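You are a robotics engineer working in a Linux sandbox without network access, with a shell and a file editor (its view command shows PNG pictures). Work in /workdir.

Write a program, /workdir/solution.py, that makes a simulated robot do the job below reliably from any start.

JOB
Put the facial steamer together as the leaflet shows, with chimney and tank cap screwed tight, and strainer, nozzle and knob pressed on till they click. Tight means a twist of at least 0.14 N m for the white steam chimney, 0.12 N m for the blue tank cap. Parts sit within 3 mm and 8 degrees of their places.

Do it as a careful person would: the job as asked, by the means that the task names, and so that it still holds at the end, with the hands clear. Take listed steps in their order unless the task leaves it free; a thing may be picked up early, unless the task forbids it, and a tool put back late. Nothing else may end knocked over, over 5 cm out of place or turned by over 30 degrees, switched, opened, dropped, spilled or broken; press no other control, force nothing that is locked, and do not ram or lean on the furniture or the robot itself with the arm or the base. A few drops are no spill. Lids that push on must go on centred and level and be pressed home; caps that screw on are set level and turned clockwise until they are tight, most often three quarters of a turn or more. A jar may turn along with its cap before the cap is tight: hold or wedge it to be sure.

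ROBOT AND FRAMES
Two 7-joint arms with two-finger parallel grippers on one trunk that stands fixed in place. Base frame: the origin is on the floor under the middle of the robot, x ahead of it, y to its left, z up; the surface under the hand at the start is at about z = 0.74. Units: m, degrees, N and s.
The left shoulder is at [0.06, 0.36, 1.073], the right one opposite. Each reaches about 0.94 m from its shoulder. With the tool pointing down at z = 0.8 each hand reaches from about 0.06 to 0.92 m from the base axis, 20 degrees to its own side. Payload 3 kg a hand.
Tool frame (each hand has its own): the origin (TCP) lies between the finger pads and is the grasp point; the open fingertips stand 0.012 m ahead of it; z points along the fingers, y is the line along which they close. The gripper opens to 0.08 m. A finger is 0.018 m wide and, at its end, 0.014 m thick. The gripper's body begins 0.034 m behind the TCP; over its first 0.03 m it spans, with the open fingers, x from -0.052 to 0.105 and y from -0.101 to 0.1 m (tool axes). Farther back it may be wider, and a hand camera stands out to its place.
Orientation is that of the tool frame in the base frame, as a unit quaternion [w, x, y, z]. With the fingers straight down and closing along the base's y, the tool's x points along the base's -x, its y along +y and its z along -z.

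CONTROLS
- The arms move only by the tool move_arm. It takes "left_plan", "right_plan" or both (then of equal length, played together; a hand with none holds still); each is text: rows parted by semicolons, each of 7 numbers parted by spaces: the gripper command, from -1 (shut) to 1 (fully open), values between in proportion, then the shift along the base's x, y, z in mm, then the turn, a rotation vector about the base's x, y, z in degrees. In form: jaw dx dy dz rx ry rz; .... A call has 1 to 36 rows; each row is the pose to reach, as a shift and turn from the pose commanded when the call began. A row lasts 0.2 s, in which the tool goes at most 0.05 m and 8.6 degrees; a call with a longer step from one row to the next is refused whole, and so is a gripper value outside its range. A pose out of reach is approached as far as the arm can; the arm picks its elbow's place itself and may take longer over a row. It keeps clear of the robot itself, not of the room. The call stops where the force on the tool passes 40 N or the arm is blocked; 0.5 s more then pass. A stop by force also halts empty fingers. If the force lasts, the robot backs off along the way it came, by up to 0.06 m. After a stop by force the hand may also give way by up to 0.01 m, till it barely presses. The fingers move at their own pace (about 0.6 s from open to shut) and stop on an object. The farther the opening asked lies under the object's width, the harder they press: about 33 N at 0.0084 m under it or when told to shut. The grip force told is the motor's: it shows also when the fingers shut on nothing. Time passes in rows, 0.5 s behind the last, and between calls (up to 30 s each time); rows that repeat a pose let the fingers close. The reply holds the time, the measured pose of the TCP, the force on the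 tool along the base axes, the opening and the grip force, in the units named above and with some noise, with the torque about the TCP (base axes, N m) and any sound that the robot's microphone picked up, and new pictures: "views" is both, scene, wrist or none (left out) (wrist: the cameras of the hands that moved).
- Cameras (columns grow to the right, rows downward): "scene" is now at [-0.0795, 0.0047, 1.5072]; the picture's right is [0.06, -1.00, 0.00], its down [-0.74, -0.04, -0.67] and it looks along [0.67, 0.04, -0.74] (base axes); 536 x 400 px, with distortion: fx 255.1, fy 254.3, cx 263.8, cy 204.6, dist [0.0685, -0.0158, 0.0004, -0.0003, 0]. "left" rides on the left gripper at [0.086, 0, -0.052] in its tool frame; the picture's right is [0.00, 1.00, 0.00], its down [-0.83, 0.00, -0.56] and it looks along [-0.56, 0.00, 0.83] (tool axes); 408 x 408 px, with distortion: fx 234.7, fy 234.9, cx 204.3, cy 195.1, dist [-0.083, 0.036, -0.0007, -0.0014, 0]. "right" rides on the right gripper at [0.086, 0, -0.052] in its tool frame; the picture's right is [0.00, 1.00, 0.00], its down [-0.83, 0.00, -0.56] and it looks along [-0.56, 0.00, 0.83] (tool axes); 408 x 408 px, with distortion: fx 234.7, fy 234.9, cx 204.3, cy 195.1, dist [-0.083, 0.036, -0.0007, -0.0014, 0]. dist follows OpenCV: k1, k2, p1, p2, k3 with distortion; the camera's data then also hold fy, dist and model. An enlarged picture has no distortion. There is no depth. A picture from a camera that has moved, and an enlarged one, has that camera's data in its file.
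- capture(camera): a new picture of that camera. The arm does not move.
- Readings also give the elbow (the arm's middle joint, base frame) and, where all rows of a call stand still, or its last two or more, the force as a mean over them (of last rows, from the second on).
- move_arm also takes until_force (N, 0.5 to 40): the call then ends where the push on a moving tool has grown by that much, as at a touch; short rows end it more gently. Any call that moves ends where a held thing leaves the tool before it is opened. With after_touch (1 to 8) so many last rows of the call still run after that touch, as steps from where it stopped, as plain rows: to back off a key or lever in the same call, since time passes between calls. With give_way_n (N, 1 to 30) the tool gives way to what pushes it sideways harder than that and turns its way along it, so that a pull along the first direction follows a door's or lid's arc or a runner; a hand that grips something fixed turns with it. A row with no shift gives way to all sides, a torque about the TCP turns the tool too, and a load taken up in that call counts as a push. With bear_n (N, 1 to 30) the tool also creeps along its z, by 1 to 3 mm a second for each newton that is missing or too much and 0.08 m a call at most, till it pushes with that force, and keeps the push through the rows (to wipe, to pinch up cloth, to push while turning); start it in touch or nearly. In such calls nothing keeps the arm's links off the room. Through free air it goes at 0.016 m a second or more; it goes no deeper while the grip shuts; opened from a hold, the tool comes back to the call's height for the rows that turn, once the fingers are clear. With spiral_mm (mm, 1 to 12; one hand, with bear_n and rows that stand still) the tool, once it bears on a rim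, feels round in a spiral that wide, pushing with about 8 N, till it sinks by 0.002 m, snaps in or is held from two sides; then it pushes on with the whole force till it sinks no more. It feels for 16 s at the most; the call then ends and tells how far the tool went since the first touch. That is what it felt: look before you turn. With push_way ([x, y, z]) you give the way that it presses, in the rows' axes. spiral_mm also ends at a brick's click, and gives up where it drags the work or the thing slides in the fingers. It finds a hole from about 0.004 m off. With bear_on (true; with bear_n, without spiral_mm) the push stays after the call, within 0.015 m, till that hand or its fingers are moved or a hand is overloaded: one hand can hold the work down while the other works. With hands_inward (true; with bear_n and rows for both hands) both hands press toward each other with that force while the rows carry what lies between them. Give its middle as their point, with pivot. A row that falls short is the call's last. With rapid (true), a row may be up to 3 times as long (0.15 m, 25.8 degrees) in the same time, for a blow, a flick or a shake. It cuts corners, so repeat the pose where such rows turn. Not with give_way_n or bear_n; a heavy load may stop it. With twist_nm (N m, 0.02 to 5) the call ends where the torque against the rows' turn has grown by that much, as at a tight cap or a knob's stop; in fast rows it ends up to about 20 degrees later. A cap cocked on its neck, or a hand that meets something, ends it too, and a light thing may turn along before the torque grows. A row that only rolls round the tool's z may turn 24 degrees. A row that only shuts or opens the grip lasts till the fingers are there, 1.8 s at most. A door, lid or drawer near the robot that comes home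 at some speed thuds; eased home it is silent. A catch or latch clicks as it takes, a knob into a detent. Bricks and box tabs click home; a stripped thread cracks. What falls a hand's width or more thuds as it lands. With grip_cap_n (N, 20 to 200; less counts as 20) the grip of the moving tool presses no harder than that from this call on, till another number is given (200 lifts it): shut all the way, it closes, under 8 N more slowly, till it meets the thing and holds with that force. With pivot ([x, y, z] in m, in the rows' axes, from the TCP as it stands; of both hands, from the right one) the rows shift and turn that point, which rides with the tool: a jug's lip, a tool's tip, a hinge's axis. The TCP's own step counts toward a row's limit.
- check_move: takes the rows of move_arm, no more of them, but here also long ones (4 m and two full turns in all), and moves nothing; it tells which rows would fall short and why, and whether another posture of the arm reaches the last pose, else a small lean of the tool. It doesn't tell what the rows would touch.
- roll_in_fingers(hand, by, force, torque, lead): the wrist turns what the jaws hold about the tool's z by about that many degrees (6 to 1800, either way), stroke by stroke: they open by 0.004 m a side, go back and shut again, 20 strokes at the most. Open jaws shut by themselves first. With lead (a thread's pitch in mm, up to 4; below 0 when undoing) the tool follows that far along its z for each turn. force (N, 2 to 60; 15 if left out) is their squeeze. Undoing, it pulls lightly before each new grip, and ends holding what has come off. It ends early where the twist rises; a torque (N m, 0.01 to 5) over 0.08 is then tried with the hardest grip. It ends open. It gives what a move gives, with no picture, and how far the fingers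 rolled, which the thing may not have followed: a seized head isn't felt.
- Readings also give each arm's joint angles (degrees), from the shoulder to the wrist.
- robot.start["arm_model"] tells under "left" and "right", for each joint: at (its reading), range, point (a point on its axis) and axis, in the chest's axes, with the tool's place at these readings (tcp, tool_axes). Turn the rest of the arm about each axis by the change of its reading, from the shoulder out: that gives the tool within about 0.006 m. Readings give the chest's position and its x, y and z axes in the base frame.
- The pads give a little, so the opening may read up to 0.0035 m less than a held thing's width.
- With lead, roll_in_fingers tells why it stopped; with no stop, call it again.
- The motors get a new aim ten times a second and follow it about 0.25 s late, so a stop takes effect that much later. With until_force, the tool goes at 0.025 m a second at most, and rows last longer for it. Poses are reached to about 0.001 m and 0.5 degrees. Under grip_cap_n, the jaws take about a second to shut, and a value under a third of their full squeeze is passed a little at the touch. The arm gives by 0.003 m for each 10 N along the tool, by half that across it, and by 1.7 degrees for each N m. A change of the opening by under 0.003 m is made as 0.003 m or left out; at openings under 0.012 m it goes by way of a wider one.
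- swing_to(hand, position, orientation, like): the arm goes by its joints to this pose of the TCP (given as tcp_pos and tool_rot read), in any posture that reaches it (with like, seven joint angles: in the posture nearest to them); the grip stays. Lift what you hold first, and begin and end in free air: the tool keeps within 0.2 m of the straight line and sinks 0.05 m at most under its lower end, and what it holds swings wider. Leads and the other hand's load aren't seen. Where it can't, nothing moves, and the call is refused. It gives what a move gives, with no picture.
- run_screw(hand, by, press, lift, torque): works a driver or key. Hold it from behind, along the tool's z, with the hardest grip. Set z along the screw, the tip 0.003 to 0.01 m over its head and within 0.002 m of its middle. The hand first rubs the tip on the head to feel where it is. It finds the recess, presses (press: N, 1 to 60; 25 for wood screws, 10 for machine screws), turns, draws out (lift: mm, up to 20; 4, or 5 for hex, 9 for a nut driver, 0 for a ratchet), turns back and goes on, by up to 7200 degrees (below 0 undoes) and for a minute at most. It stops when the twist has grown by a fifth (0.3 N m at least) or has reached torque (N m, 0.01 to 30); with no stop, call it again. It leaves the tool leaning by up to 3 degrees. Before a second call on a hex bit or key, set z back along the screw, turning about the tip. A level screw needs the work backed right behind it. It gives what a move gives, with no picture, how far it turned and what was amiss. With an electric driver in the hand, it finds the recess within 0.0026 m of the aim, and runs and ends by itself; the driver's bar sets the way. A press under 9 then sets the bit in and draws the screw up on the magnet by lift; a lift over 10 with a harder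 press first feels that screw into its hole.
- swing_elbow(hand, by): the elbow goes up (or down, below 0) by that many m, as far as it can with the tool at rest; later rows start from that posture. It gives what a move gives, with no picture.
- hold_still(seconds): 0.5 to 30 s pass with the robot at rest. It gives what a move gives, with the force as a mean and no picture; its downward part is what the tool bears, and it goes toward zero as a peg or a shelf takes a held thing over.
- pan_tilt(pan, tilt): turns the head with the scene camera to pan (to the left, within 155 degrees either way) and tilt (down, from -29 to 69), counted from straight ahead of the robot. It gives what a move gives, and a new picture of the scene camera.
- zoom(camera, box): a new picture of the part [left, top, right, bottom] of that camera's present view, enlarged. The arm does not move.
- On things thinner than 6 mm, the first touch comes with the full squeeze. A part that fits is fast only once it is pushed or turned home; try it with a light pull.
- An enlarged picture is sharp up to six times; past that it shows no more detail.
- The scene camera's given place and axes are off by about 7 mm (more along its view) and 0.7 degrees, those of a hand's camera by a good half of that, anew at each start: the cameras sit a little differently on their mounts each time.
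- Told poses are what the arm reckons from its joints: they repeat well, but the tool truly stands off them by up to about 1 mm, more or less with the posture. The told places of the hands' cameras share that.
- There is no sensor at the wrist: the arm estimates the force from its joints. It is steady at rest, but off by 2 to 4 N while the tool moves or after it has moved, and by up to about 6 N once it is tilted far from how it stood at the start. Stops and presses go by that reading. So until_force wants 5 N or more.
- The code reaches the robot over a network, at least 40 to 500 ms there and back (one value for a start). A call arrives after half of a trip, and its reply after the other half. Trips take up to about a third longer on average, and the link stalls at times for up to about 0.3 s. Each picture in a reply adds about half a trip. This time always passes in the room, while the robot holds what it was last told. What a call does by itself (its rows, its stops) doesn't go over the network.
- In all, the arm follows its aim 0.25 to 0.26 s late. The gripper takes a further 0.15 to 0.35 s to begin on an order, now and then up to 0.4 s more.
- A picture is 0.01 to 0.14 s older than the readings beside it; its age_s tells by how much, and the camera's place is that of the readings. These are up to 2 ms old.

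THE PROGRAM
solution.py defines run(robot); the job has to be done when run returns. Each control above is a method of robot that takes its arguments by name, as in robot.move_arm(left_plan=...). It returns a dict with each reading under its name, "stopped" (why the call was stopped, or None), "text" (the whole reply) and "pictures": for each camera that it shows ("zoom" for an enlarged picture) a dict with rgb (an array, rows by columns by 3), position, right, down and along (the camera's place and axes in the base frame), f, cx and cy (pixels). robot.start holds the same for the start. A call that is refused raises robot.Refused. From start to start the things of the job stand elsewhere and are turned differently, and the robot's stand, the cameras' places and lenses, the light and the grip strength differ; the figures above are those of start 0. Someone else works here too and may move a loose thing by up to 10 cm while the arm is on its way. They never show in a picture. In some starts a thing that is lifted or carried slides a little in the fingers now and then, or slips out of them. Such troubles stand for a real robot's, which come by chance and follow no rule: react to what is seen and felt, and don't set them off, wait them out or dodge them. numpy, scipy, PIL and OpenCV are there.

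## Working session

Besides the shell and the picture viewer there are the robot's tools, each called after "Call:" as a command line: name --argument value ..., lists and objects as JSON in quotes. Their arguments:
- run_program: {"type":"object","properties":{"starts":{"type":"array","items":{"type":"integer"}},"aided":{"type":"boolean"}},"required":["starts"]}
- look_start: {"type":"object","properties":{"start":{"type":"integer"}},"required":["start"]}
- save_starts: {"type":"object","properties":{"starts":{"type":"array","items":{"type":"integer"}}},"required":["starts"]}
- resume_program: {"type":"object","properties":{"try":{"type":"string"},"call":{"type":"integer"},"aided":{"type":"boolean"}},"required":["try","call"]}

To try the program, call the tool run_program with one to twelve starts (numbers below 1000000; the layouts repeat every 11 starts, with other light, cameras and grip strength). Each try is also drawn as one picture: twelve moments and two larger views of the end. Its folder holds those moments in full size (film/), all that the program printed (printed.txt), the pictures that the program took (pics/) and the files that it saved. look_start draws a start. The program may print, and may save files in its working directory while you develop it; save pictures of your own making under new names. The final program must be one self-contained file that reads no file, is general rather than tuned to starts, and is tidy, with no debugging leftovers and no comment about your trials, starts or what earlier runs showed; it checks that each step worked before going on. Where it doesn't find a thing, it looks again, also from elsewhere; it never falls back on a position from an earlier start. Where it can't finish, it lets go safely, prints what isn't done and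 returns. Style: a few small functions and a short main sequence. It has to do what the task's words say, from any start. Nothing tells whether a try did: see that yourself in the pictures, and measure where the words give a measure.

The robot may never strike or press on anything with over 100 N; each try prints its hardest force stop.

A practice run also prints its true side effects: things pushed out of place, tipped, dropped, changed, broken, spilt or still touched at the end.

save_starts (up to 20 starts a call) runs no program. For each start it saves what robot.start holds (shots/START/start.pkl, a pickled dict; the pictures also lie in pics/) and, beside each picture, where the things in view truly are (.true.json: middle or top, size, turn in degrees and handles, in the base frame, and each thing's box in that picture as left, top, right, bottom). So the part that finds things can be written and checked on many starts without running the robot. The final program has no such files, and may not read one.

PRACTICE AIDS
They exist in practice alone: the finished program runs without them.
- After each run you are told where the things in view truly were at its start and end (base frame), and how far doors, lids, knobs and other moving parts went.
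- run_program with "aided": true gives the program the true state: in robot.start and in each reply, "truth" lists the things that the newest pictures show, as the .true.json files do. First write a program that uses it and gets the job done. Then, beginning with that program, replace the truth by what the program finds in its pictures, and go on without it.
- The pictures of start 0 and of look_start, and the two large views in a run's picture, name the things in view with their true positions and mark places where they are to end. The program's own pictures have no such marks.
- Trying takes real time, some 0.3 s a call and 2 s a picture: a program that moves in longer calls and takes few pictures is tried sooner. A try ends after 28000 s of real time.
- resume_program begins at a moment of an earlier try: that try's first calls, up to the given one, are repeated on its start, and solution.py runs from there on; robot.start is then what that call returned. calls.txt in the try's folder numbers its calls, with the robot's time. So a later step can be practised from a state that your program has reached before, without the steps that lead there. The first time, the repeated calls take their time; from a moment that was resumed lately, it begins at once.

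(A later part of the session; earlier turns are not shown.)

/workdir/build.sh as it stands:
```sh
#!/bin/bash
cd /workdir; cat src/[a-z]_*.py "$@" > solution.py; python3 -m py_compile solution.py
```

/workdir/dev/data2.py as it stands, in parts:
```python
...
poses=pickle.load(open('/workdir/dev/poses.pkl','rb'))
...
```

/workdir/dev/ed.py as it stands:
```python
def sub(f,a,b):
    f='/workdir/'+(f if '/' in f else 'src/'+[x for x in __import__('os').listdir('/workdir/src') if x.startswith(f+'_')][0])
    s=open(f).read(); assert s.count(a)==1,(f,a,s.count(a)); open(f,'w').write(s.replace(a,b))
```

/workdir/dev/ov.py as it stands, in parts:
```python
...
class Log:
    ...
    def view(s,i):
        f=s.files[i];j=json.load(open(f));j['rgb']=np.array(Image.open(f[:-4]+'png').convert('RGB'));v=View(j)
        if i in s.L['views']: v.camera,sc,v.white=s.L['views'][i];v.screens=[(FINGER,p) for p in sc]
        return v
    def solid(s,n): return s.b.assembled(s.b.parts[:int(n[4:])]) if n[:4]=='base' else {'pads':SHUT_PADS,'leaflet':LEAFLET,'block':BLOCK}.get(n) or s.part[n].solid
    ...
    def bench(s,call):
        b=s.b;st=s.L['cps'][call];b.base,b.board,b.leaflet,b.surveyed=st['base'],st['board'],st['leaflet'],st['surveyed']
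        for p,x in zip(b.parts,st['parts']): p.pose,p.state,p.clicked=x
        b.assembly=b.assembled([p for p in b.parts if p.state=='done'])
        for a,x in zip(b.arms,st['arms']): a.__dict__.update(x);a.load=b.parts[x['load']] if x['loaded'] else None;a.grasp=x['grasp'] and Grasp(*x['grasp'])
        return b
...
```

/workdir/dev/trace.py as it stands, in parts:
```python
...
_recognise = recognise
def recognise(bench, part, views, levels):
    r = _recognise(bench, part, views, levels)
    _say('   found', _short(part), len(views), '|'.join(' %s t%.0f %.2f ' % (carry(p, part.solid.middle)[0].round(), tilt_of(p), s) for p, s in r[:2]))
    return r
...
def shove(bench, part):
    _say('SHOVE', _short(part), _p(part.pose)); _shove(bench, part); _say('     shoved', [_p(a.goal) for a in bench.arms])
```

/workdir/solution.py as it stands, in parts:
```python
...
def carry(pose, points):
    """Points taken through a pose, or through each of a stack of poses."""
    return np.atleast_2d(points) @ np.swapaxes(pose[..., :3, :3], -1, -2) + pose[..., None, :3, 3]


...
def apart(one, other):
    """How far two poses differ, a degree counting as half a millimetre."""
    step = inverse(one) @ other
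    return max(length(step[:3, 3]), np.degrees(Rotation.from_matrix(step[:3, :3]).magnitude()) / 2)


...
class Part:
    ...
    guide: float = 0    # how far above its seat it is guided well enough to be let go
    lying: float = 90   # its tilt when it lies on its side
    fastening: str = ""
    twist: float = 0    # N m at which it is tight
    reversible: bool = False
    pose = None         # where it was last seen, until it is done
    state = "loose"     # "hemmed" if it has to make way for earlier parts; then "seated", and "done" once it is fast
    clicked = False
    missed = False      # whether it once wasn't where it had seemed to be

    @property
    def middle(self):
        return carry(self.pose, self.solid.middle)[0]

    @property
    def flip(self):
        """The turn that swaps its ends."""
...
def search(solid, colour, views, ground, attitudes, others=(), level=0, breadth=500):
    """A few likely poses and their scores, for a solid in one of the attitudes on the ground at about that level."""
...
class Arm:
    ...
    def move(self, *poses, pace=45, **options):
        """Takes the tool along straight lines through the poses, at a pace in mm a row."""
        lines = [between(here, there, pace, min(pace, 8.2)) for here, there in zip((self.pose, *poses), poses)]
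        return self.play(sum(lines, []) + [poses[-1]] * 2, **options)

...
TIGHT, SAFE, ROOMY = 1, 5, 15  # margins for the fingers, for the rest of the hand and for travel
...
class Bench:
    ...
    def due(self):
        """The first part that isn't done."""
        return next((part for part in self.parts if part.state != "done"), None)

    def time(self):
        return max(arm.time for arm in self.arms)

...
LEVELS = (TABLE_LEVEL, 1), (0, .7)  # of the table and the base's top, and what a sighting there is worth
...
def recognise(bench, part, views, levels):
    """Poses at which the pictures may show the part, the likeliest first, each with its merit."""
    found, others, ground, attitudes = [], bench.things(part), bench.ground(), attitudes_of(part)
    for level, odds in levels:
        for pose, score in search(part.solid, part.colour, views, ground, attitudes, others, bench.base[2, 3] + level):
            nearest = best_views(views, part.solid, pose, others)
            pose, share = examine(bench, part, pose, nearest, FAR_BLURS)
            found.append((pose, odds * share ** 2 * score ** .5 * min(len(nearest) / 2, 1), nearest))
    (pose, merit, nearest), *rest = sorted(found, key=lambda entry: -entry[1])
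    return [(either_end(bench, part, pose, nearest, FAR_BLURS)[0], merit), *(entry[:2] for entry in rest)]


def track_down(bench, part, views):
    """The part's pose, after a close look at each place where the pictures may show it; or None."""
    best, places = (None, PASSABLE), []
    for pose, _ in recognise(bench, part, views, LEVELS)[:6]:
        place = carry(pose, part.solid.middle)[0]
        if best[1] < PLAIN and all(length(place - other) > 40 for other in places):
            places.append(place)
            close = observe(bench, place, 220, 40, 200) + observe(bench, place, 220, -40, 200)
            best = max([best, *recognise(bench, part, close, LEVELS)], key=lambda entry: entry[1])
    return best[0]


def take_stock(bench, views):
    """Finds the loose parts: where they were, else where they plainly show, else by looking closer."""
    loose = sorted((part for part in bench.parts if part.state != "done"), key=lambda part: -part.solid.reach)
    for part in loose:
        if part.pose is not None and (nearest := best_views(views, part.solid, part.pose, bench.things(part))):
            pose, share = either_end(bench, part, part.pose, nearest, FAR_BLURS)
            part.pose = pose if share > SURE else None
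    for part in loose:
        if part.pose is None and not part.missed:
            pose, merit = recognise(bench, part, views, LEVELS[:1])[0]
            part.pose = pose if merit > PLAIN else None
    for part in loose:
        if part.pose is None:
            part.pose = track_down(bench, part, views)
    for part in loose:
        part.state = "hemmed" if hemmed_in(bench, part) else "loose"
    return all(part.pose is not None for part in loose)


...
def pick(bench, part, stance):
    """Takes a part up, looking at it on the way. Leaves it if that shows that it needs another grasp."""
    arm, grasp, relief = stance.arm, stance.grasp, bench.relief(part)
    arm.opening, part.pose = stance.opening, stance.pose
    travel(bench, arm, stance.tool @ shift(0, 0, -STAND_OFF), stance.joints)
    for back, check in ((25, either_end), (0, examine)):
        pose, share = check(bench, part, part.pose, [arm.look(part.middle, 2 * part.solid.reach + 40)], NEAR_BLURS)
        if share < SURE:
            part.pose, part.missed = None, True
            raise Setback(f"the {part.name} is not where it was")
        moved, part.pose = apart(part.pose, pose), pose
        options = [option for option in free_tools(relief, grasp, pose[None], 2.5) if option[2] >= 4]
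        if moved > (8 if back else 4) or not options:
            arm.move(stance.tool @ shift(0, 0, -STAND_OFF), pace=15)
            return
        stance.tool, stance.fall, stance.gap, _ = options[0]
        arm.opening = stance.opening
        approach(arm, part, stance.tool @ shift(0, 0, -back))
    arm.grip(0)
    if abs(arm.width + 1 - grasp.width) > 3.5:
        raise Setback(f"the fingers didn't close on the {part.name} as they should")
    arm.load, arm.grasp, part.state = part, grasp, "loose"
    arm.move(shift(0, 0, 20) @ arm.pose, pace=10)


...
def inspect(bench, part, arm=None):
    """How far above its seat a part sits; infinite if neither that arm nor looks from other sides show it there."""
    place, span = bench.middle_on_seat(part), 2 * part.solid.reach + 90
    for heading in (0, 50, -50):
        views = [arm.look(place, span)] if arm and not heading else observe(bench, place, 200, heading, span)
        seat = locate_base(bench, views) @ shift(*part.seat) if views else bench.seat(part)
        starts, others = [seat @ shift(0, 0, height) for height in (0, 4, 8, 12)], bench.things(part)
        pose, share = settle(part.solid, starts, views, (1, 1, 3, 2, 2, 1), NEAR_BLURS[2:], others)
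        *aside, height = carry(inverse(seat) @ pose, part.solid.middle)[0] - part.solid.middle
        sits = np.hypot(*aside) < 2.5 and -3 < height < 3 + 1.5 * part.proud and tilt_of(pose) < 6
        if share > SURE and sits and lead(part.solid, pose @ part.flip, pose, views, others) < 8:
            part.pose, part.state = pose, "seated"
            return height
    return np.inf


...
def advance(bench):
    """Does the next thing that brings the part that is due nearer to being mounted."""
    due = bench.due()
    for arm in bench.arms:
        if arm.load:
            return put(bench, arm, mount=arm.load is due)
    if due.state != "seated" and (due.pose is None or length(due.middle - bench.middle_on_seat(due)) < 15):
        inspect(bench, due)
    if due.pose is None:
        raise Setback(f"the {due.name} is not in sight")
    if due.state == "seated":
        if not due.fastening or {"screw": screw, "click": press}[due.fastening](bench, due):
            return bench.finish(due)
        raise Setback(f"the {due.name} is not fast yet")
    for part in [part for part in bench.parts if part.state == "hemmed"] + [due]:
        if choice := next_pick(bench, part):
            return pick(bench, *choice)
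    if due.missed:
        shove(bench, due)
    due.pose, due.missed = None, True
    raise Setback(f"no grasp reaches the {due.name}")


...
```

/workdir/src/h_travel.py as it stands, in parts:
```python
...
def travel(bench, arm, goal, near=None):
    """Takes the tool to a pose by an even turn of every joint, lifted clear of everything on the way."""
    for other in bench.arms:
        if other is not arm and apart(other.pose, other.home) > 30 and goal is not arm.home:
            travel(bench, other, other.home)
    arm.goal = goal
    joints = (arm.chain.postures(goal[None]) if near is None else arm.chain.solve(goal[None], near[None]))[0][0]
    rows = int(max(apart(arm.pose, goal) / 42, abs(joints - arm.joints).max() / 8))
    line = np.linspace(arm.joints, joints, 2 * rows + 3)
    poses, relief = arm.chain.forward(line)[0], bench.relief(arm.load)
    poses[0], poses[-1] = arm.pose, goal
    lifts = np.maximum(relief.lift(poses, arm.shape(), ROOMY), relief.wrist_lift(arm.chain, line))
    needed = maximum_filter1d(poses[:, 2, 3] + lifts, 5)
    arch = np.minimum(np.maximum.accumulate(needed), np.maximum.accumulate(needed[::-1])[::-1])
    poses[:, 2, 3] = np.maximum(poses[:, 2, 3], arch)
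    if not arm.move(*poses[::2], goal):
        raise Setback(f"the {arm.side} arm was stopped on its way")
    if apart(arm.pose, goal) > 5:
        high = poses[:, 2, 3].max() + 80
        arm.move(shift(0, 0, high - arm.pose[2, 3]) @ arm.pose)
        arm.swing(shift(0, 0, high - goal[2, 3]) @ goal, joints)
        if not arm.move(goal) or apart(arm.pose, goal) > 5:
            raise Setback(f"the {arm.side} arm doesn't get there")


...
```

View /workdir/pics/m.png

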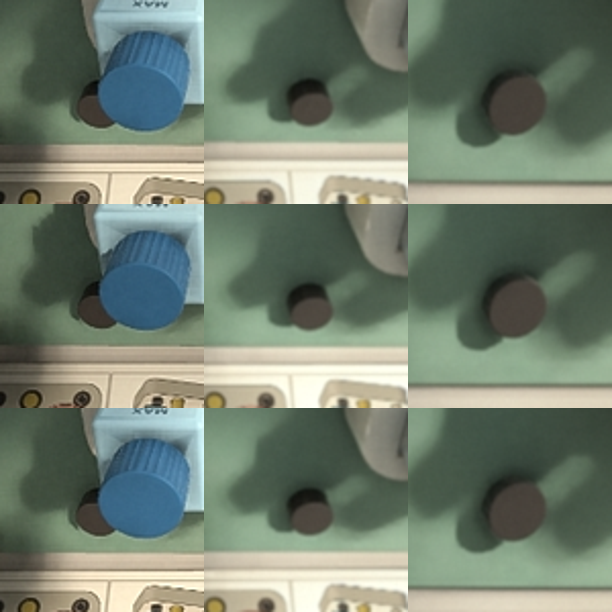

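```bash
cd /workdir/dev && python3 - <<'E'
from ed import sub
sub('i','''def recognise(bench, part, views, levels):''','''def recognise(bench, part, views, levels, breadth=500):''')
sub('i','''        for pose, score in search(part.solid, part.colour, views, ground, attitudes, others, bench.base[2, 3] + level):
''','''        sightings = search(part.solid, part.colour, views, ground, attitudes, others, bench.base[2, 3] + level, breadth)
        for pose, score in sightings:
''')
sub('i','''recognise(bench, part, views, LEVELS)[:6]''','''recognise(bench, part, views, LEVELS, breadth=2500)[:6]''')
sub('i','''and not part.missed:''','''and not part.misses:''')
sub('b','''    missed = False      # whether it once wasn't where it had seemed to be''','''    misses = 0          # how often it couldn't be taken up where it had seemed to be''')
sub('j','''            part.pose, part.missed = None, True
''','''            part.pose, part.misses = None, part.misses + 1
''')
sub('j','''    if due.missed:
        shove(bench, due)
    due.pose, due.missed = None, True
''','''    if due.misses:
        shove(bench, due)
    due.pose, due.misses = None, due.misses + 1
''')
sub('j','''    for heading in (0, 50, -50):
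        if take_stock''','''    for heading in np.roll((0, 50, -50), max(bench.due().misses - 1, 0)):
        if take_stock''')
sub('h','''    poses[:, 2, 3] = np.maximum(poses[:, 2, 3], arch)
''','''    if apart(arm.pose, goal) > ROOMY:
        poses[:, 2, 3] = np.maximum(poses[:, 2, 3], arch)
''')
sub('dev/trace.py','''def recognise(bench, part, views, levels):
    r = _recognise(bench, part, views, levels)''','''def recognise(bench, part, views, levels, **k):
    r = _recognise(bench, part, views, levels, **k)''')
E
cd .. && grep -n "missed" src/*.py; ./build.sh; awk 'length>120' solution.py; sed -n 1,28p src/h_travel.py; cd dev; cat > k46b.py <<'E'
from ov import *
import time,resource
G=Log('022_start46')
sv=[(i,f) for i,f in enumerate(G.fits) if f['by']=='locate_base' and len(f['views'])>10]
k=G.part['knob']
for (i,f),cp in zip(sv[:3],(73,133,389)):
    b=G.bench(cp);k.pose=None;V=[G.view(j) for j in f['views']]
    for br in (500,2500):
        t=time.time();r=recognise(b,k,V,LEVELS,br);print(f['n'],br,'%.0fs'%(time.time()-t),[(carry(p,k.solid.middle)[0].round().astype(int).tolist(),round(float(s),2)) for p,s in r[:3]],flush=True)
b=G.bench(73)
for n in ('tank','hood'):
    p=G.part[n];p.pose=None;t=time.time();r=recognise(b,p,[G.view(j) for j in sv[0][1]['views']],LEVELS,2500);print(n,'%.0fs'%(time.time()-t),carry(r[0][0],p.solid.middle).round(),r[0][1])
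print('MB',resource.getrusage(0).ru_maxrss/1e3)
E
timeout 500 python3 k46b.py
```

```text
# ---------------------------------------------------------------- moving about

def travel(bench, arm, goal, near=None):
    """Takes the tool to a pose by an even turn of every joint, lifted clear of everything on the way."""
    for other in bench.arms:
        if other is not arm and apart(other.pose, other.home) > 30 and goal is not arm.home:
            travel(bench, other, other.home)
    arm.goal = goal
    joints = (arm.chain.postures(goal[None]) if near is None else arm.chain.solve(goal[None], near[None]))[0][0]
    rows = int(max(apart(arm.pose, goal) / 42, abs(joints - arm.joints).max() / 8))
    line = np.linspace(arm.joints, joints, 2 * rows + 3)
    poses, relief = arm.chain.forward(line)[0], bench.relief(arm.load)
    poses[0], poses[-1] = arm.pose, goal
    lifts = np.maximum(relief.lift(poses, arm.shape(), ROOMY), relief.wrist_lift(arm.chain, line))
    needed = maximum_filter1d(poses[:, 2, 3] + lifts, 5)
    arch = np.minimum(np.maximum.accumulate(needed), np.maximum.accumulate(needed[::-1])[::-1])
    if apart(arm.pose, goal) > ROOMY:
        poses[:, 2, 3] = np.maximum(poses[:, 2, 3], arch)
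    if not arm.move(*poses[::2], goal):
        raise Setback(f"the {arm.side} arm was stopped on its way")
    if apart(arm.pose, goal) > 5:
        high = poses[:, 2, 3].max() + 80
        arm.move(shift(0, 0, high - arm.pose[2, 3]) @ arm.pose)
        arm.swing(shift(0, 0, high - goal[2, 3]) @ goal, joints)
        if not arm.move(goal) or apart(arm.pose, goal) > 5:
            raise Setback(f"the {arm.side} arm doesn't get there")
45 500 8s [([370, 279, 750], 0.09), ([936, 247, 752], 0.08), ([594, 48, 789], 0.08)]
45 2500 16s [([740, 14, 760], 0.18), ([741, 15, 758], 0.15), ([849, 247, 755], 0.11)]
113 500 7s [([865, 234, 753], 0.13), ([370, 280, 755], 0.1), ([592, 47, 802], 0.08)]
113 2500 14s [([756, -58, 758], 0.27), ([756, -58, 758], 0.19), ([370, 280, 755], 0.1)]
367 500 9s [([588, 46, 795], 0.08), ([887, 384, 756], 0.07), ([589, 47, 794], 0.07)]
367 2500 16s [([756, -58, 758], 0.26), ([756, -58, 758], 0.18), ([852, 254, 752], 0.1)]
tank 27s [[503. -63. 795.]] 0.4056523346222932
hood 10s [[886. 425. 779.]] 0.2842946202130936
MB 317.02
```

```bash
cd /workdir/dev && python3 - <<'E'
from ed import sub
sub('h','''    if apart(arm.pose, goal) > ROOMY:
        poses[:, 2, 3] = np.maximum(poses[:, 2, 3], arch)
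    if not arm.move(*poses[::2], goal):
''','''    poses[:, 2, 3] = np.maximum(poses[:, 2, 3], arch)
    way = poses[::2] if apart(arm.pose, goal) > ROOMY else []
    if not arm.move(*way, goal):
''')
E
cd .. && ./build.sh && cp -r src old/src_2325 && cp solution.py old/final_2325.py; awk 'length>120' solution.py; md5sum solution.py; tail -75 solution.py
```

```text
f2778ab6a2978c0cdaee7cedaa2e6205  solution.py


# ---------------------------------------------------------------- the job

PATIENCE = 70      # moves spent on one part before giving up; a setback counts as several
TIME_LIMIT = 3300  # seconds after which no further move is begun


def advance(bench):
    """Does the next thing that brings the part that is due nearer to being mounted."""
    due = bench.due()
    for arm in bench.arms:
        if arm.load:
            return put(bench, arm, mount=arm.load is due)
    if due.state != "seated" and (due.pose is None or length(due.middle - bench.middle_on_seat(due)) < 15):
        inspect(bench, due)
    if due.pose is None:
        raise Setback(f"the {due.name} is not in sight")
    if due.state == "seated":
        if not due.fastening or {"screw": screw, "click": press}[due.fastening](bench, due):
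            return bench.finish(due)
        raise Setback(f"the {due.name} is not fast yet")
    for part in [part for part in bench.parts if part.state == "hemmed"] + [due]:
        if choice := next_pick(bench, part):
            return pick(bench, *choice)
    if due.misses:
        shove(bench, due)
    due.pose, due.misses = None, due.misses + 1
    raise Setback(f"no grasp reaches the {due.name}")


def clear_hands(bench):
    """Sets down what is held, and takes the hands away from the things."""
    for arm in bench.arms:
        if arm.load:
            set_down(bench, arm)
        elif apart(arm.pose, arm.home) > 30:
            let_go(arm, arm.width + 10)
    for arm in bench.arms:
        travel(bench, arm, arm.home)


def get_bearings(bench):
    """Finds out where everything is, at the start and after a setback; from other sides too if a part is missing."""
    clear_hands(bench)
    if bench.board is None:
        for arm in bench.arms:
            calibrate(arm)
        find_base(bench)
    for heading in np.roll((0, 50, -50), max(bench.due().misses - 1, 0)):
        if take_stock(bench, survey(bench, heading)):
            break


def run(robot):
    bench, effort, in_doubt = Bench(robot), Counter(), True
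    while (due := bench.due()) and effort[due] < PATIENCE and bench.time() < TIME_LIMIT:
        effort[due] += 1
        try:
            if in_doubt:
                get_bearings(bench)
                effort[due] += PATIENCE // 4 * (due.pose is None)
            in_doubt = False
            advance(bench)
        except (Setback, robot.Refused) as trouble:
            print("Setback:", trouble)
            effort[due], in_doubt = effort[due] + PATIENCE // 10, True
            for arm in bench.arms:
                arm.ill_tried.append(arm.goal)
    try:
        clear_hands(bench)
    except (Setback, robot.Refused) as trouble:
        print("The hands may not be clear:", trouble)
    undone = [part.name for part in bench.parts if part.state != "done"]
    print("Not done: " + ", ".join(undone) if undone else "The steamer is assembled.")
```

Call:
run_program --starts '[67,68,71,73,75,76]'

```text
start 67: the program ran to its end; ended at 899 s after 344 calls; force stops 0; side effects: none; picture: runs/023_start67/film.png
truly, at the start (base frame, m): steel boiler cup middle [0.6, 0.248, 0.772], turned -163.0 degrees; blue scale filter middle [0.561, 0.422, 0.774], turned -132.0 degrees; orange seal ring middle [0.483, 0.35, 0.75], turned 66.0 degrees; gold aroma basket middle [0.76, 0.054, 0.761], turned 120.0 degrees; red aroma stone middle [0.47, 0.16, 0.75], turned -85.0 degrees; flared face hood middle [0.718, 0.288, 0.789], turned -70.0 degrees; blue water tank middle [0.517, 0.04, 0.792], turned -148.0 degrees; yellow measuring cup middle [0.708, -0.453, 0.76], turned 71.0 degrees; rose oil vial middle [0.504, -0.245, 0.776], turned -46.0 degrees; white steam chimney middle [0.732, 0.163, 0.775], turned -135.0 degrees; pink steam nozzle middle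 [0.507, 0.253, 0.766], turned 29.0 degrees; grey tank strainer middle [0.628, -0.373, 0.76], turned -102.0 degrees; blue tank cap middle [0.52, -0.094, 0.761], turned -5.0 degrees; black steam knob middle [0.51, -0.365, 0.756], turned 151.0 degrees; steamer base middle [0.637, 0.01, 0.776], turned -90.0 degrees; steamer board middle [0.647, 0.01, 0.761], turned -90.0 degrees
truly, at the end (base frame, m): steel boiler cup middle [0.651, 0.057, 0.792], turned 157.0 degrees; blue scale filter middle [0.65, 0.056, 0.803], turned 137.0 degrees; orange seal ring middle [0.651, 0.058, 0.809], turned 116.0 degrees; gold aroma basket middle [0.652, 0.058, 0.884], turned 150.0 degrees; red aroma stone middle [0.652, 0.058, 0.891], turned -167.0 degrees; flared face hood middle [0.652, 0.058, 0.93], turned -98.0 degrees; blue water tank middle [0.661, -0.048, 0.817], turned -90.0 degrees; yellow measuring cup middle [0.594, -0.001, 0.801], turned 96.0 degrees; rose oil vial middle [0.594, 0.084, 0.807], turned 29.0 degrees; white steam chimney middle [0.652, 0.058, 0.841], turned -69.0 degrees; pink steam nozzle middle [0.652, 0.058, 0.897], turned -22.0 degrees; blue tank cap middle [0.661, -0.048, 0.862], turned 175.0 degrees; black steam knob middle [0.592, -0.057, 0.802], turned 76.0 degrees
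Setback: it found no way there; nothing moved
The steamer is assembled.

start 68: the program ran to its end; ended at 981 s after 357 calls; force stops 0; side effects: none; picture: runs/023_start68/film.png
truly, at the start (base frame, m): steel boiler cup middle [0.591, 0.323, 0.772], turned -17.0 degrees; blue scale filter middle [0.502, 0.499, 0.771], turned -95.0 degrees; orange seal ring middle [0.589, 0.494, 0.744], turned 115.0 degrees; gold aroma basket middle [0.354, 0.301, 0.753], turned 20.0 degrees; red aroma stone middle [0.713, 0.495, 0.757], turned -49.0 degrees; flared face hood middle [0.885, 0.426, 0.778], turned 151.0 degrees; blue water tank middle [0.504, -0.063, 0.792], turned 17.0 degrees; yellow measuring cup middle [0.778, -0.152, 0.768], turned -81.0 degrees; rose oil vial middle [0.539, -0.295, 0.776], turned -55.0 degrees; white steam chimney middle [0.488, 0.045, 0.77], turned 27.0 degrees; pink steam nozzle middle [0.419, 0.146, 0.758], turned 30.0 degrees; grey tank strainer middle [0.734, -0.32, 0.76], turned -110.0 degrees; blue tank cap middle [0.595, -0.097, 0.761], turned -41.0 degrees; black steam knob middle [0.742, 0.015, 0.756], turned 76.0 degrees; steamer base middle [0.637, 0.06, 0.776], turned -90.0 degrees; steamer board middle [0.647, 0.06, 0.761], turned -90.0 degrees
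truly, at the end (base frame, m): steel boiler cup middle [0.652, 0.106, 0.792], turned -51.0 degrees; blue scale filter middle [0.651, 0.106, 0.803], turned -163.0 degrees; orange seal ring middle [0.652, 0.106, 0.809], turned 113.0 degrees; red aroma stone middle [0.653, 0.107, 0.891], turned -109.0 degrees; flared face hood middle [0.652, 0.107, 0.93], turned -166.0 degrees; blue water tank middle [0.657, 0.002, 0.817], turned 87.0 degrees; yellow measuring cup middle [0.593, 0.051, 0.801], turned -126.0 degrees; rose oil vial middle [0.595, 0.136, 0.807], turned -46.0 degrees; white steam chimney middle [0.652, 0.107, 0.841], turned -89.0 degrees; pink steam nozzle middle [0.652, 0.107, 0.897], turned 26.0 degrees; blue tank cap middle [0.657, 0.002, 0.862], turned 150.0 degrees; black steam knob middle [0.588, -0.005, 0.802], turned 46.0 degrees
The steamer is assembled.

start 71: the program ran to its end; ended at 889 s after 326 calls; force stops 0; side effects: none; picture: runs/023_start71/film.png
truly, at the start (base frame, m): steel boiler cup middle [0.553, 0.041, 0.772], turned 11.0 degrees; blue scale filter middle [0.763, 0.423, 0.779], turned 71.0 degrees; orange seal ring middle [0.571, 0.539, 0.752], turned 160.0 degrees; gold aroma basket middle [0.772, 0.331, 0.761], turned 177.0 degrees; red aroma stone middle [0.929, 0.446, 0.757], turned -32.0 degrees; flared face hood middle [0.736, 0.519, 0.789], turned 85.0 degrees; blue water tank middle [0.826, -0.171, 0.792], turned 107.0 degrees; yellow measuring cup middle [0.578, -0.111, 0.768], turned -113.0 degrees; rose oil vial middle [0.652, 0.025, 0.776], turned -60.0 degrees; white steam chimney middle [0.666, 0.332, 0.775], turned -2.0 degrees; pink steam nozzle middle [0.564, 0.259,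 0.766], turned 161.0 degrees; grey tank strainer middle [0.64, -0.221, 0.76], turned -171.0 degrees; blue tank cap middle [0.656, -0.276, 0.753], turned -66.0 degrees; black steam knob middle [0.787, 0.282, 0.756], turned 106.0 degrees; steamer base middle [0.687, 0.16, 0.776], turned -90.0 degrees; steamer board middle [0.697, 0.16, 0.761], turned -90.0 degrees
truly, at the end (base frame, m): steel boiler cup middle [0.704, 0.207, 0.792], turned 62.0 degrees; blue scale filter middle [0.705, 0.206, 0.803], turned 46.0 degrees; orange seal ring middle [0.704, 0.207, 0.809], turned 119.0 degrees; gold aroma basket middle [0.704, 0.207, 0.884], turned 152.0 degrees; red aroma stone middle [0.703, 0.207, 0.891], turned -17.0 degrees; flared face hood middle [0.703, 0.207, 0.93], turned 111.0 degrees; blue water tank middle [0.712, 0.102, 0.817], turned 180.0 degrees; yellow measuring cup middle [0.647, 0.149, 0.801], turned -73.0 degrees; rose oil vial middle [0.644, 0.234, 0.807], turned -70.0 degrees; white steam chimney middle [0.703, 0.207, 0.841], turned -80.0 degrees; pink steam nozzle middle [0.703, 0.207, 0.897], turned 146.0 degrees; blue tank cap middle [0.712, 0.102, 0.862], turned 110.0 degrees; black steam knob middle [0.643, 0.093, 0.802], turned -168.0 degrees
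The steamer is assembled.

start 73: the program ran to its end; ended at 1230 s after 411 calls; force stops 0; side effects: none; picture: runs/023_start73/film.png
truly, at the start (base frame, m): steel boiler cup middle [0.48, 0.276, 0.77], turned 10.0 degrees; blue scale filter middle [0.658, 0.352, 0.771], turned 29.0 degrees; orange seal ring middle [0.514, 0.073, 0.752], turned -29.0 degrees; gold aroma basket middle [0.766, 0.016, 0.761], turned 14.0 degrees; red aroma stone middle [0.519, 0.141, 0.765], turned -79.0 degrees; flared face hood middle [0.795, 0.222, 0.789], turned 113.0 degrees; blue water tank middle [0.76, -0.063, 0.792], turned -39.0 degrees; yellow measuring cup middle [0.59, -0.266, 0.768], turned -55.0 degrees; rose oil vial middle [0.587, -0.524, 0.768], turned -31.0 degrees; white steam chimney middle [0.634, 0.224, 0.775], turned 126.0 degrees; pink steam nozzle middle [0.651, 0.112, 0.766], turned -34.0 degrees; grey tank strainer middle [0.746, -0.382, 0.761], turned -28.0 degrees; blue tank cap middle [0.672, -0.494, 0.758], turned 80.0 degrees; black steam knob middle [0.735, -0.296, 0.756], turned 159.0 degrees; steamer base middle [0.637, -0.09, 0.776], turned -90.0 degrees; steamer board middle [0.647, -0.09, 0.761], turned -90.0 degrees
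truly, at the end (base frame, m): steel boiler cup middle [0.653, -0.044, 0.792], turned -47.0 degrees; blue scale filter middle [0.652, -0.045, 0.803], turned -2.0 degrees; orange seal ring middle [0.653, -0.043, 0.809], turned 24.0 degrees; gold aroma basket middle [0.654, -0.043, 0.884], turned 108.0 degrees; red aroma stone middle [0.654, -0.044, 0.891], turned -40.0 degrees; flared face hood middle [0.654, -0.044, 0.93], turned 74.0 degrees; blue water tank middle [0.659, -0.149, 0.817], turned -93.0 degrees; yellow measuring cup middle [0.594, -0.099, 0.801], turned -105.0 degrees; rose oil vial middle [0.596, -0.014, 0.807], turned 29.0 degrees; white steam chimney middle [0.654, -0.043, 0.841], turned 27.0 degrees; pink steam nozzle middle [0.654, -0.043, 0.897], turned -35.0 degrees; blue tank cap middle [0.659, -0.149, 0.862], turned -17.0 degrees; black steam knob middle [0.589, -0.155, 0.802], turned 100.0 degrees
Setback: the blue scale filter is not where it was
The steamer is assembled.

start 75: the program ran to its end; ended at 985 s after 360 calls; force stops 0; side effects: none; picture: runs/023_start75/film.png
truly, at the start (base frame, m): steel boiler cup middle [0.53, 0.309, 0.77], turned -169.0 degrees; blue scale filter middle [0.648, 0.43, 0.779], turned -70.0 degrees; orange seal ring middle [0.546, 0.493, 0.752], turned -91.0 degrees; gold aroma basket middle [0.672, 0.36, 0.761], turned -113.0 degrees; red aroma stone middle [0.705, 0.572, 0.757], turned -111.0 degrees; flared face hood middle [0.817, 0.502, 0.789], turned 61.0 degrees; blue water tank middle [0.65, -0.245, 0.79], turned 46.0 degrees; yellow measuring cup middle [0.565, -0.159, 0.768], turned 121.0 degrees; rose oil vial middle [0.664, 0.0, 0.776], turned 36.0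 degrees; white steam chimney middle [0.755, 0.334, 0.775], turned 104.0 degrees; pink steam nozzle middle [0.816, 0.167, 0.766], turned -94.0 degrees; grey tank strainer middle [0.796, 0.078, 0.761], turned 51.0 degrees; blue tank cap middle [0.795, -0.145, 0.761], turned -15.0 degrees; black steam knob middle [0.812, -0.236, 0.755], turned 171.0 degrees; steamer base middle [0.687, 0.16, 0.776], turned -90.0 degrees; steamer board middle [0.697, 0.16, 0.761], turned -90.0 degrees
truly, at the end (base frame, m): steel boiler cup middle [0.703, 0.207, 0.792], turned -104.0 degrees; blue scale filter middle [0.702, 0.207, 0.803], turned -110.0 degrees; orange seal ring middle [0.703, 0.207, 0.809], turned -94.0 degrees; gold aroma basket middle [0.702, 0.208, 0.884], turned -138.0 degrees; red aroma stone middle [0.703, 0.208, 0.891], turned -172.0 degrees; flared face hood middle [0.703, 0.208, 0.93], turned 62.0 degrees; blue water tank middle [0.714, 0.103, 0.817], turned -180.0 degrees; yellow measuring cup middle [0.646, 0.149, 0.801], turned 142.0 degrees; rose oil vial middle [0.645, 0.233, 0.807], turned -36.0 degrees; white steam chimney middle [0.703, 0.207, 0.841], turned 89.0 degrees; pink steam nozzle middle [0.703, 0.207, 0.897], turned -45.0 degrees; grey tank strainer middle [0.714, 0.103, 0.853], turned -135.0 degrees; blue tank cap middle [0.714, 0.103, 0.862], turned -150.0 degrees; black steam knob middle [0.645, 0.092, 0.802], turned -116.0 degrees
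Setback: the fingers didn't close on the rose oil vial as they should
The steamer is assembled.

start 76: the program ran to its end; ended at 926 s after 327 calls; force stops 1, the hardest at 40 N; side effects: none; picture: runs/023_start76/film.png
truly, at the start (base frame, m): steel boiler cup middle [0.59, 0.223, 0.772], turned 115.0 degrees; blue scale filter middle [0.409, 0.078, 0.771], turned -125.0 degrees; orange seal ring middle [0.598, 0.458, 0.744], turned 49.0 degrees; gold aroma basket middle [0.462, 0.296, 0.756], turned 108.0 degrees; red aroma stone middle [0.668, 0.284, 0.765], turned -153.0 degrees; flared face hood middle [0.88, 0.341, 0.779], turned -154.0 degrees; blue water tank middle [0.779, -0.249, 0.792], turned -20.0 degrees; yellow measuring cup middle [0.476, -0.168, 0.764], turned -176.0 degrees; rose oil vial middle [0.623, -0.26, 0.776], turned 105.0 degrees; white steam chimney middle [0.747, 0.2, 0.795], turned -90.0 degrees; pink steam nozzle middle [0.58, 0.361, 0.766], turned -162.0 degrees; grey tank strainer middle [0.895, -0.291, 0.753], turned 13.0 degrees; blue tank cap middle [0.876, -0.394, 0.753], turned -142.0 degrees; black steam knob middle [0.564, -0.215, 0.756], turned -167.0 degrees; steamer base middle [0.637, 0.01, 0.776], turned -90.0 degrees; steamer board middle [0.647, 0.01, 0.761], turned -90.0 degrees
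truly, at the end (base frame, m): steel boiler cup middle [0.65, 0.063, 0.792], turned 131.0 degrees; blue scale filter middle [0.649, 0.063, 0.803], turned -72.0 degrees; orange seal ring middle [0.65, 0.063, 0.809], turned 40.0 degrees; gold aroma basket middle [0.65, 0.064, 0.884], turned -164.0 degrees; red aroma stone middle [0.651, 0.063, 0.891], turned -133.0 degrees; flared face hood middle [0.651, 0.064, 0.93], turned -161.0 degrees; blue water tank middle [0.662, -0.041, 0.817], turned 1.0 degrees; yellow measuring cup middle [0.594, 0.004, 0.801], turned 20.0 degrees; rose oil vial middle [0.591, 0.089, 0.807], turned 151.0 degrees; white steam chimney middle [0.65, 0.064, 0.841], turned 72.0 degrees; pink steam nozzle middle [0.65, 0.064, 0.897], turned -146.0 degrees; blue tank cap middle [0.662, -0.041, 0.862], turned 104.0 degrees; black steam knob middle [0.593, -0.052, 0.802], turned -153.0 degrees
The steamer is assembled.
```

```bash
cd /workdir && md5sum solution.py && ls runs/023_start67/film && cat > dev/ends.py <<'E'
import sys,glob
from PIL import Image,ImageDraw
D=sum((sorted(glob.glob(f'/workdir/runs/{r}_*')) for r in sys.argv[1:]),[]);W=Image.new('RGB',(3*536,400*((len(D)+2)//3)))
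for i,d in enumerate(D):
    im=Image.open(sorted(glob.glob(d+'/film/*'))[-1]).convert('RGB');w,h=im.size
    im=im.crop((w*.25,h*.2,w*.75,h*.7)).resize((536,400),Image.LANCZOS);ImageDraw.Draw(im).text((4,4),d.split('/')[-1],fill=(255,255,0));W.paste(im,(i%3*536,i//3*400))
W.save('/workdir/pics/m.png')
E
python3 dev/ends.py 023
```

```text
f2778ab6a2978c0cdaee7cedaa2e6205  solution.py
00_0s.png
01_24s.png
02_49s.png
03_80s.png
04_157s.png
05_200s.png
06_259s.png
07_339s.png
08_441s.png
09_583s.png
10_734s.png
11_899s.png
```

View /workdir/pics/m.png

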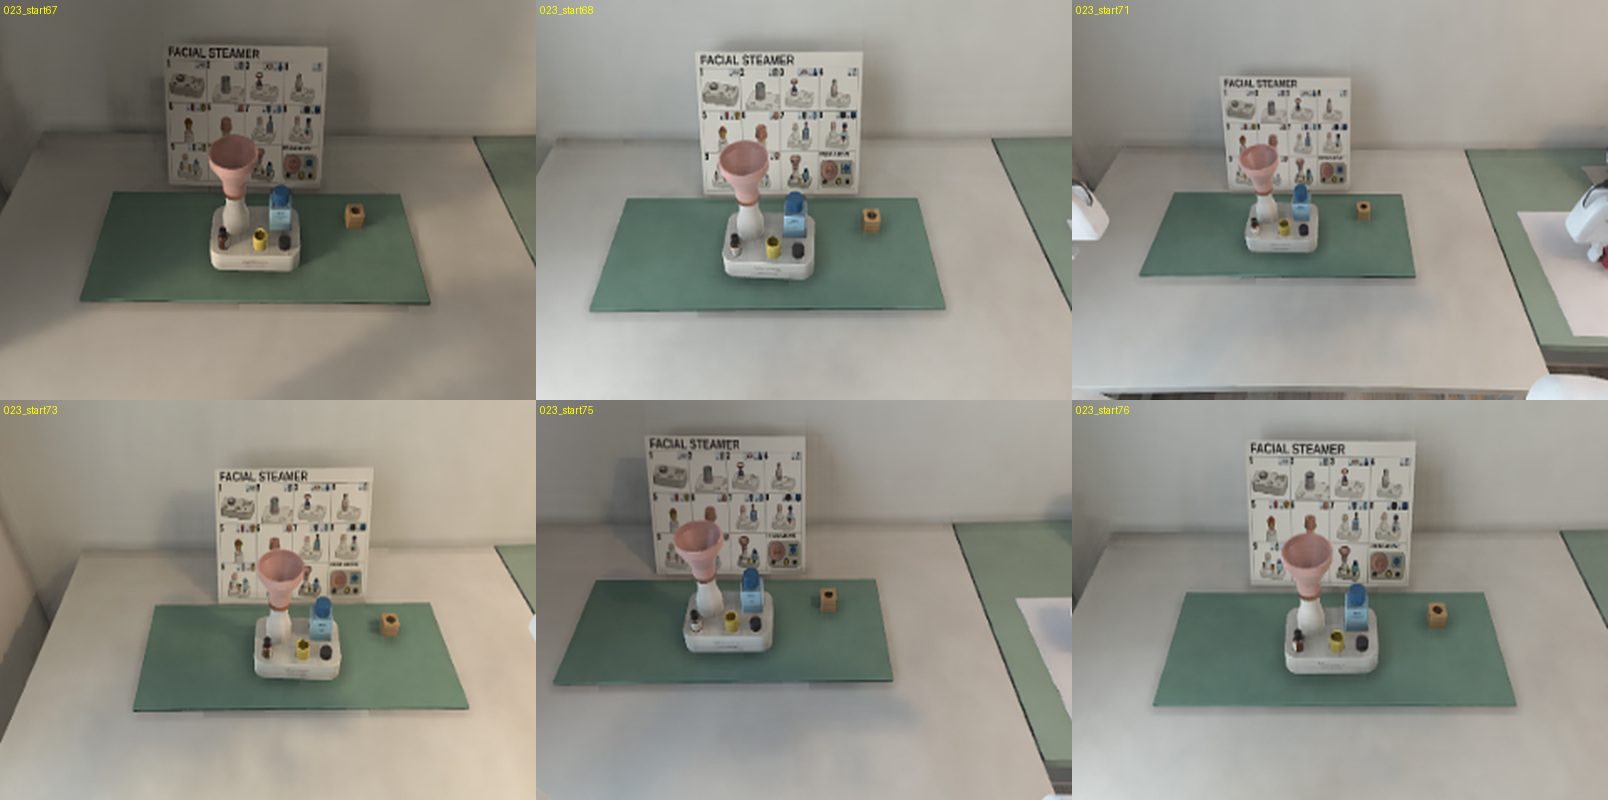

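Call:
run_program --starts '[66,69,70,72,74]'

```text
start 66: the program ran to its end; ended at 867 s after 316 calls; force stops 0; side effects: none; picture: runs/024_start66/film.png
truly, at the start (base frame, m): steel boiler cup middle [0.403, 0.334, 0.764], turned 167.0 degrees; blue scale filter middle [0.52, 0.454, 0.771], turned -17.0 degrees; orange seal ring middle [0.519, 0.029, 0.752], turned -22.0 degrees; gold aroma basket middle [0.471, 0.16, 0.756], turned -103.0 degrees; red aroma stone middle [0.506, 0.262, 0.765], turned 18.0 degrees; flared face hood middle [0.784, 0.331, 0.789], turned -170.0 degrees; blue water tank middle [0.751, -0.131, 0.792], turned 0.0 degrees; yellow measuring cup middle [0.635, -0.396, 0.764], turned 11.0 degrees; rose oil vial middle [0.624, -0.135, 0.776], turned -61.0 degrees; white steam chimney middle [0.747, 0.2, 0.795], turned -90.0 degrees; pink steam nozzle middle [0.569, 0.272, 0.766], turned -157.0 degrees; grey tank strainer middle [0.512, -0.316, 0.761], turned 157.0 degrees; blue tank cap middle [0.595, -0.266, 0.761], turned -115.0 degrees; black steam knob middle [0.485, -0.133, 0.754], turned 170.0 degrees; steamer base middle [0.637, 0.01, 0.776], turned -90.0 degrees; steamer board middle [0.647, 0.01, 0.761], turned -90.0 degrees
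truly, at the end (base frame, m): steel boiler cup middle [0.654, 0.056, 0.792], turned 132.0 degrees; blue scale filter middle [0.655, 0.056, 0.803], turned -93.0 degrees; orange seal ring middle [0.654, 0.057, 0.809], turned 9.0 degrees; gold aroma basket middle [0.654, 0.058, 0.884], turned 63.0 degrees; red aroma stone middle [0.654, 0.058, 0.891], turned -39.0 degrees; flared face hood middle [0.654, 0.057, 0.93], turned 156.0 degrees; blue water tank middle [0.658, -0.048, 0.817], turned 87.0 degrees; yellow measuring cup middle [0.593, 0.003, 0.801], turned 82.0 degrees; rose oil vial middle [0.596, 0.087, 0.807], turned -78.0 degrees; white steam chimney middle [0.654, 0.058, 0.841], turned 88.0 degrees; pink steam nozzle middle [0.654, 0.058, 0.897], turned 162.0 degrees; blue tank cap middle [0.658, -0.048, 0.862], turned 111.0 degrees; black steam knob middle [0.588, -0.054, 0.802], turned 24.0 degrees
The steamer is assembled.

start 69: the program ran to its end; ended at 1070 s after 375 calls; force stops 1, the hardest at 40 N; side effects: none; picture: runs/024_start69/film.png
truly, at the start (base frame, m): steel boiler cup middle [0.749, 0.014, 0.772], turned -4.0 degrees; blue scale filter middle [0.499, 0.124, 0.779], turned 96.0 degrees; orange seal ring middle [0.515, 0.241, 0.752], turned -13.0 degrees; gold aroma basket middle [0.595, 0.274, 0.761], turned -113.0 degrees; red aroma stone middle [0.74, 0.175, 0.765], turned -159.0 degrees; flared face hood middle [0.707, 0.324, 0.789], turned -145.0 degrees; blue water tank middle [0.678, -0.463, 0.784], turned -162.0 degrees; yellow measuring cup middle [0.658, -0.357, 0.768], turned -139.0 degrees; rose oil vial middle [0.781, -0.105, 0.776], turned -100.0 degrees; white steam chimney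 middle [0.867, 0.249, 0.767], turned 33.0 degrees; pink steam nozzle middle [0.644, 0.14, 0.766], turned 139.0 degrees; grey tank strainer middle [0.777, -0.414, 0.761], turned 56.0 degrees; blue tank cap middle [0.482, -0.238, 0.759], turned -59.0 degrees; black steam knob middle [0.445, 0.011, 0.748], turned -59.0 degrees; steamer base middle [0.637, -0.04, 0.776], turned -90.0 degrees; steamer board middle [0.647, -0.04, 0.761], turned -90.0 degrees
truly, at the end (base frame, m): steel boiler cup middle [0.655, 0.006, 0.792], turned -33.0 degrees; blue scale filter middle [0.655, 0.006, 0.803], turned 125.0 degrees; orange seal ring middle [0.655, 0.006, 0.809], turned 11.0 degrees; gold aroma basket middle [0.654, 0.006, 0.884], turned -159.0 degrees; red aroma stone middle [0.655, 0.006, 0.891], turned -164.0 degrees; flared face hood middle [0.655, 0.007, 0.93], turned -172.0 degrees; blue water tank middle [0.663, -0.098, 0.817], turned -1.0 degrees; yellow measuring cup middle [0.597, -0.051, 0.801], turned -74.0 degrees; rose oil vial middle [0.595, 0.034, 0.807], turned -125.0 degrees; white steam chimney middle [0.654, 0.007, 0.841], turned -127.0 degrees; pink steam nozzle middle [0.654, 0.007, 0.897], turned 124.0 degrees; blue tank cap middle [0.663, -0.098, 0.862], turned 145.0 degrees; black steam knob middle [0.594, -0.108, 0.802], turned 5.0 degrees
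Setback: the black steam knob is not where it was
The steamer is assembled.

start 70: the program ran to its end; ended at 1132 s after 405 calls; force stops 0; side effects: none; picture: runs/024_start70/film.png
truly, at the start (base frame, m): steel boiler cup middle [0.543, 0.261, 0.772], turned -99.0 degrees; blue scale filter middle [0.556, 0.19, 0.779], turned -50.0 degrees; orange seal ring middle [0.586, 0.416, 0.749], turned 117.0 degrees; gold aroma basket middle [0.632, 0.165, 0.761], turned 115.0 degrees; red aroma stone middle [0.652, 0.311, 0.765], turned -140.0 degrees; flared face hood middle [0.918, 0.327, 0.781], turned -54.0 degrees; blue water tank middle [0.702, -0.162, 0.792], turned 179.0 degrees; yellow measuring cup middle [0.504, 0.02, 0.756], turned 86.0 degrees; rose oil vial middle [0.851, -0.267, 0.776], turned -134.0 degrees; white steam chimney middle [0.748, 0.257, 0.775], turned 123.0 degrees; pink steam nozzle middle [0.686, 0.44, 0.758], turned -109.0 degrees; grey tank strainer middle [0.713, -0.436, 0.757], turned -129.0 degrees; blue tank cap middle [0.451, -0.119, 0.753], turned -148.0 degrees; black steam knob middle [0.635, -0.379, 0.756], turned 63.0 degrees; steamer base middle [0.687, 0.01, 0.776], turned -90.0 degrees; steamer board middle [0.697, 0.01, 0.761], turned -90.0 degrees
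truly, at the end (base frame, m): steel boiler cup middle [0.703, 0.056, 0.792], turned -61.0 degrees; blue scale filter middle [0.703, 0.055, 0.803], turned -16.0 degrees; orange seal ring middle [0.703, 0.056, 0.809], turned 92.0 degrees; gold aroma basket middle [0.703, 0.057, 0.884], turned 95.0 degrees; red aroma stone middle [0.703, 0.057, 0.891], turned -119.0 degrees; flared face hood middle [0.703, 0.056, 0.93], turned -63.0 degrees; blue water tank middle [0.71, -0.048, 0.817], turned -91.0 degrees; yellow measuring cup middle [0.644, -0.001, 0.801], turned -168.0 degrees; rose oil vial middle [0.643, 0.085, 0.807], turned -169.0 degrees; white steam chimney middle [0.702, 0.057, 0.841], turned -114.0 degrees; pink steam nozzle middle [0.702, 0.057, 0.897], turned -104.0 degrees; blue tank cap middle [0.71, -0.048, 0.862], turned 72.0 degrees; black steam knob middle [0.64, -0.056, 0.802], turned -13.0 degrees
Setback: the blue water tank is not where it was
Setback: the fingers stopped short of the yellow measuring cup
The steamer is assembled.

start 72: the program ran to its end; ended at 1292 s after 414 calls; force stops 0; side effects: none; picture: runs/024_start72/film.png
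truly, at the start (base frame, m): steel boiler cup middle [0.568, 0.192, 0.772], turned -23.0 degrees; blue scale filter middle [0.677, 0.156, 0.779], turned -78.0 degrees; orange seal ring middle [0.666, 0.321, 0.752], turned -175.0 degrees; gold aroma basket middle [0.544, 0.04, 0.761], turned 124.0 degrees; red aroma stone middle [0.788, 0.075, 0.765], turned -13.0 degrees; flared face hood middle [0.541, 0.414, 0.785], turned -46.0 degrees; blue water tank middle [0.547, -0.32, 0.792], turned 145.0 degrees; yellow measuring cup middle [0.87, -0.286, 0.763], turned 120.0 degrees; rose oil vial middle [0.475, -0.11, 0.768], turned -7.0 degrees; white steam chimney middle [0.834, 0.412, 0.772], turned 74.0 degrees; pink steam nozzle middle [0.521, 0.275, 0.762], turned 100.0 degrees; grey tank strainer middle [0.694, -0.17, 0.761], turned -2.0 degrees; blue tank cap middle [0.795, -0.05, 0.761], turned 35.0 degrees; black steam knob middle [0.715, -0.388, 0.754], turned 127.0 degrees; steamer base middle [0.687, 0.01, 0.776], turned -90.0 degrees; steamer board middle [0.697, 0.01, 0.761], turned -90.0 degrees
truly, at the end (base frame, m): steel boiler cup middle [0.703, 0.055, 0.792], turned -38.0 degrees; blue scale filter middle [0.703, 0.054, 0.803], turned -88.0 degrees; orange seal ring middle [0.703, 0.055, 0.809], turned 178.0 degrees; gold aroma basket middle [0.704, 0.056, 0.884], turned 167.0 degrees; red aroma stone middle [0.703, 0.056, 0.891], turned 2.0 degrees; flared face hood middle [0.703, 0.055, 0.93], turned -57.0 degrees; blue water tank middle [0.712, -0.049, 0.817], turned -91.0 degrees; yellow measuring cup middle [0.646, -0.002, 0.801], turned 111.0 degrees; rose oil vial middle [0.644, 0.083, 0.807], turned -94.0 degrees; white steam chimney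 middle [0.703, 0.056, 0.841], turned -38.0 degrees; pink steam nozzle middle [0.703, 0.056, 0.897], turned 153.0 degrees; blue tank cap middle [0.712, -0.049, 0.862], turned -88.0 degrees; black steam knob middle [0.643, -0.059, 0.802], turned -149.0 degrees
Setback: the blue tank cap is not where it was
Setback: it slipped out of the fingers
The steamer is assembled.

start 74: the program ran to its end; ended at 1126 s after 428 calls; force stops 0; side effects: none; picture: runs/024_start74/film.png
truly, at the start (base frame, m): steel boiler cup middle [0.68, 0.257, 0.772], turned -23.0 degrees; blue scale filter middle [0.498, 0.171, 0.758], turned 96.0 degrees; orange seal ring middle [0.529, 0.247, 0.749], turned -97.0 degrees; gold aroma basket middle [0.822, 0.155, 0.761], turned -168.0 degrees; red aroma stone middle [0.57, 0.478, 0.765], turned 90.0 degrees; flared face hood middle [0.851, 0.447, 0.789], turned 102.0 degrees; blue water tank middle [0.579, -0.245, 0.792], turned -50.0 degrees; yellow measuring cup middle [0.569, -0.159, 0.768], turned 66.0 degrees; rose oil vial middle [0.576, -0.007, 0.776], turned -136.0 degrees; white steam chimney middle [0.697, 0.464, 0.775], turned 4.0 degrees; pink steam nozzle middle [0.429, 0.272, 0.758], turned -106.0 degrees; grey tank strainer middle [0.833, -0.087, 0.76], turned -17.0 degrees; blue tank cap middle [0.717, -0.278, 0.761], turned 101.0 degrees; black steam knob middle [0.843, -0.254, 0.756], turned 20.0 degrees; steamer base middle [0.687, 0.11, 0.776], turned -90.0 degrees; steamer board middle [0.697, 0.11, 0.761], turned -90.0 degrees
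truly, at the end (base frame, m): steel boiler cup middle [0.703, 0.156, 0.792], turned -6.0 degrees; blue scale filter middle [0.702, 0.155, 0.803], turned -96.0 degrees; orange seal ring middle [0.703, 0.157, 0.809], turned -50.0 degrees; gold aroma basket middle [0.703, 0.157, 0.884], turned -138.0 degrees; red aroma stone middle [0.703, 0.158, 0.891], turned 19.0 degrees; flared face hood middle [0.704, 0.156, 0.93], turned 48.0 degrees; blue water tank middle [0.712, 0.052, 0.817], turned -2.0 degrees; yellow measuring cup middle [0.645, 0.099, 0.801], turned 86.0 degrees; rose oil vial middle [0.645, 0.183, 0.807], turned -143.0 degrees; white steam chimney middle [0.703, 0.157, 0.841], turned -99.0 degrees; pink steam nozzle middle [0.703, 0.157, 0.897], turned -166.0 degrees; grey tank strainer middle [0.712, 0.052, 0.853], turned -79.0 degrees; blue tank cap middle [0.712, 0.052, 0.862], turned -20.0 degrees; black steam knob middle [0.642, 0.043, 0.802], turned 4.0 degrees
Setback: it slipped out of the fingers
Setback: it slipped out of the fingers
The steamer is assembled.
```

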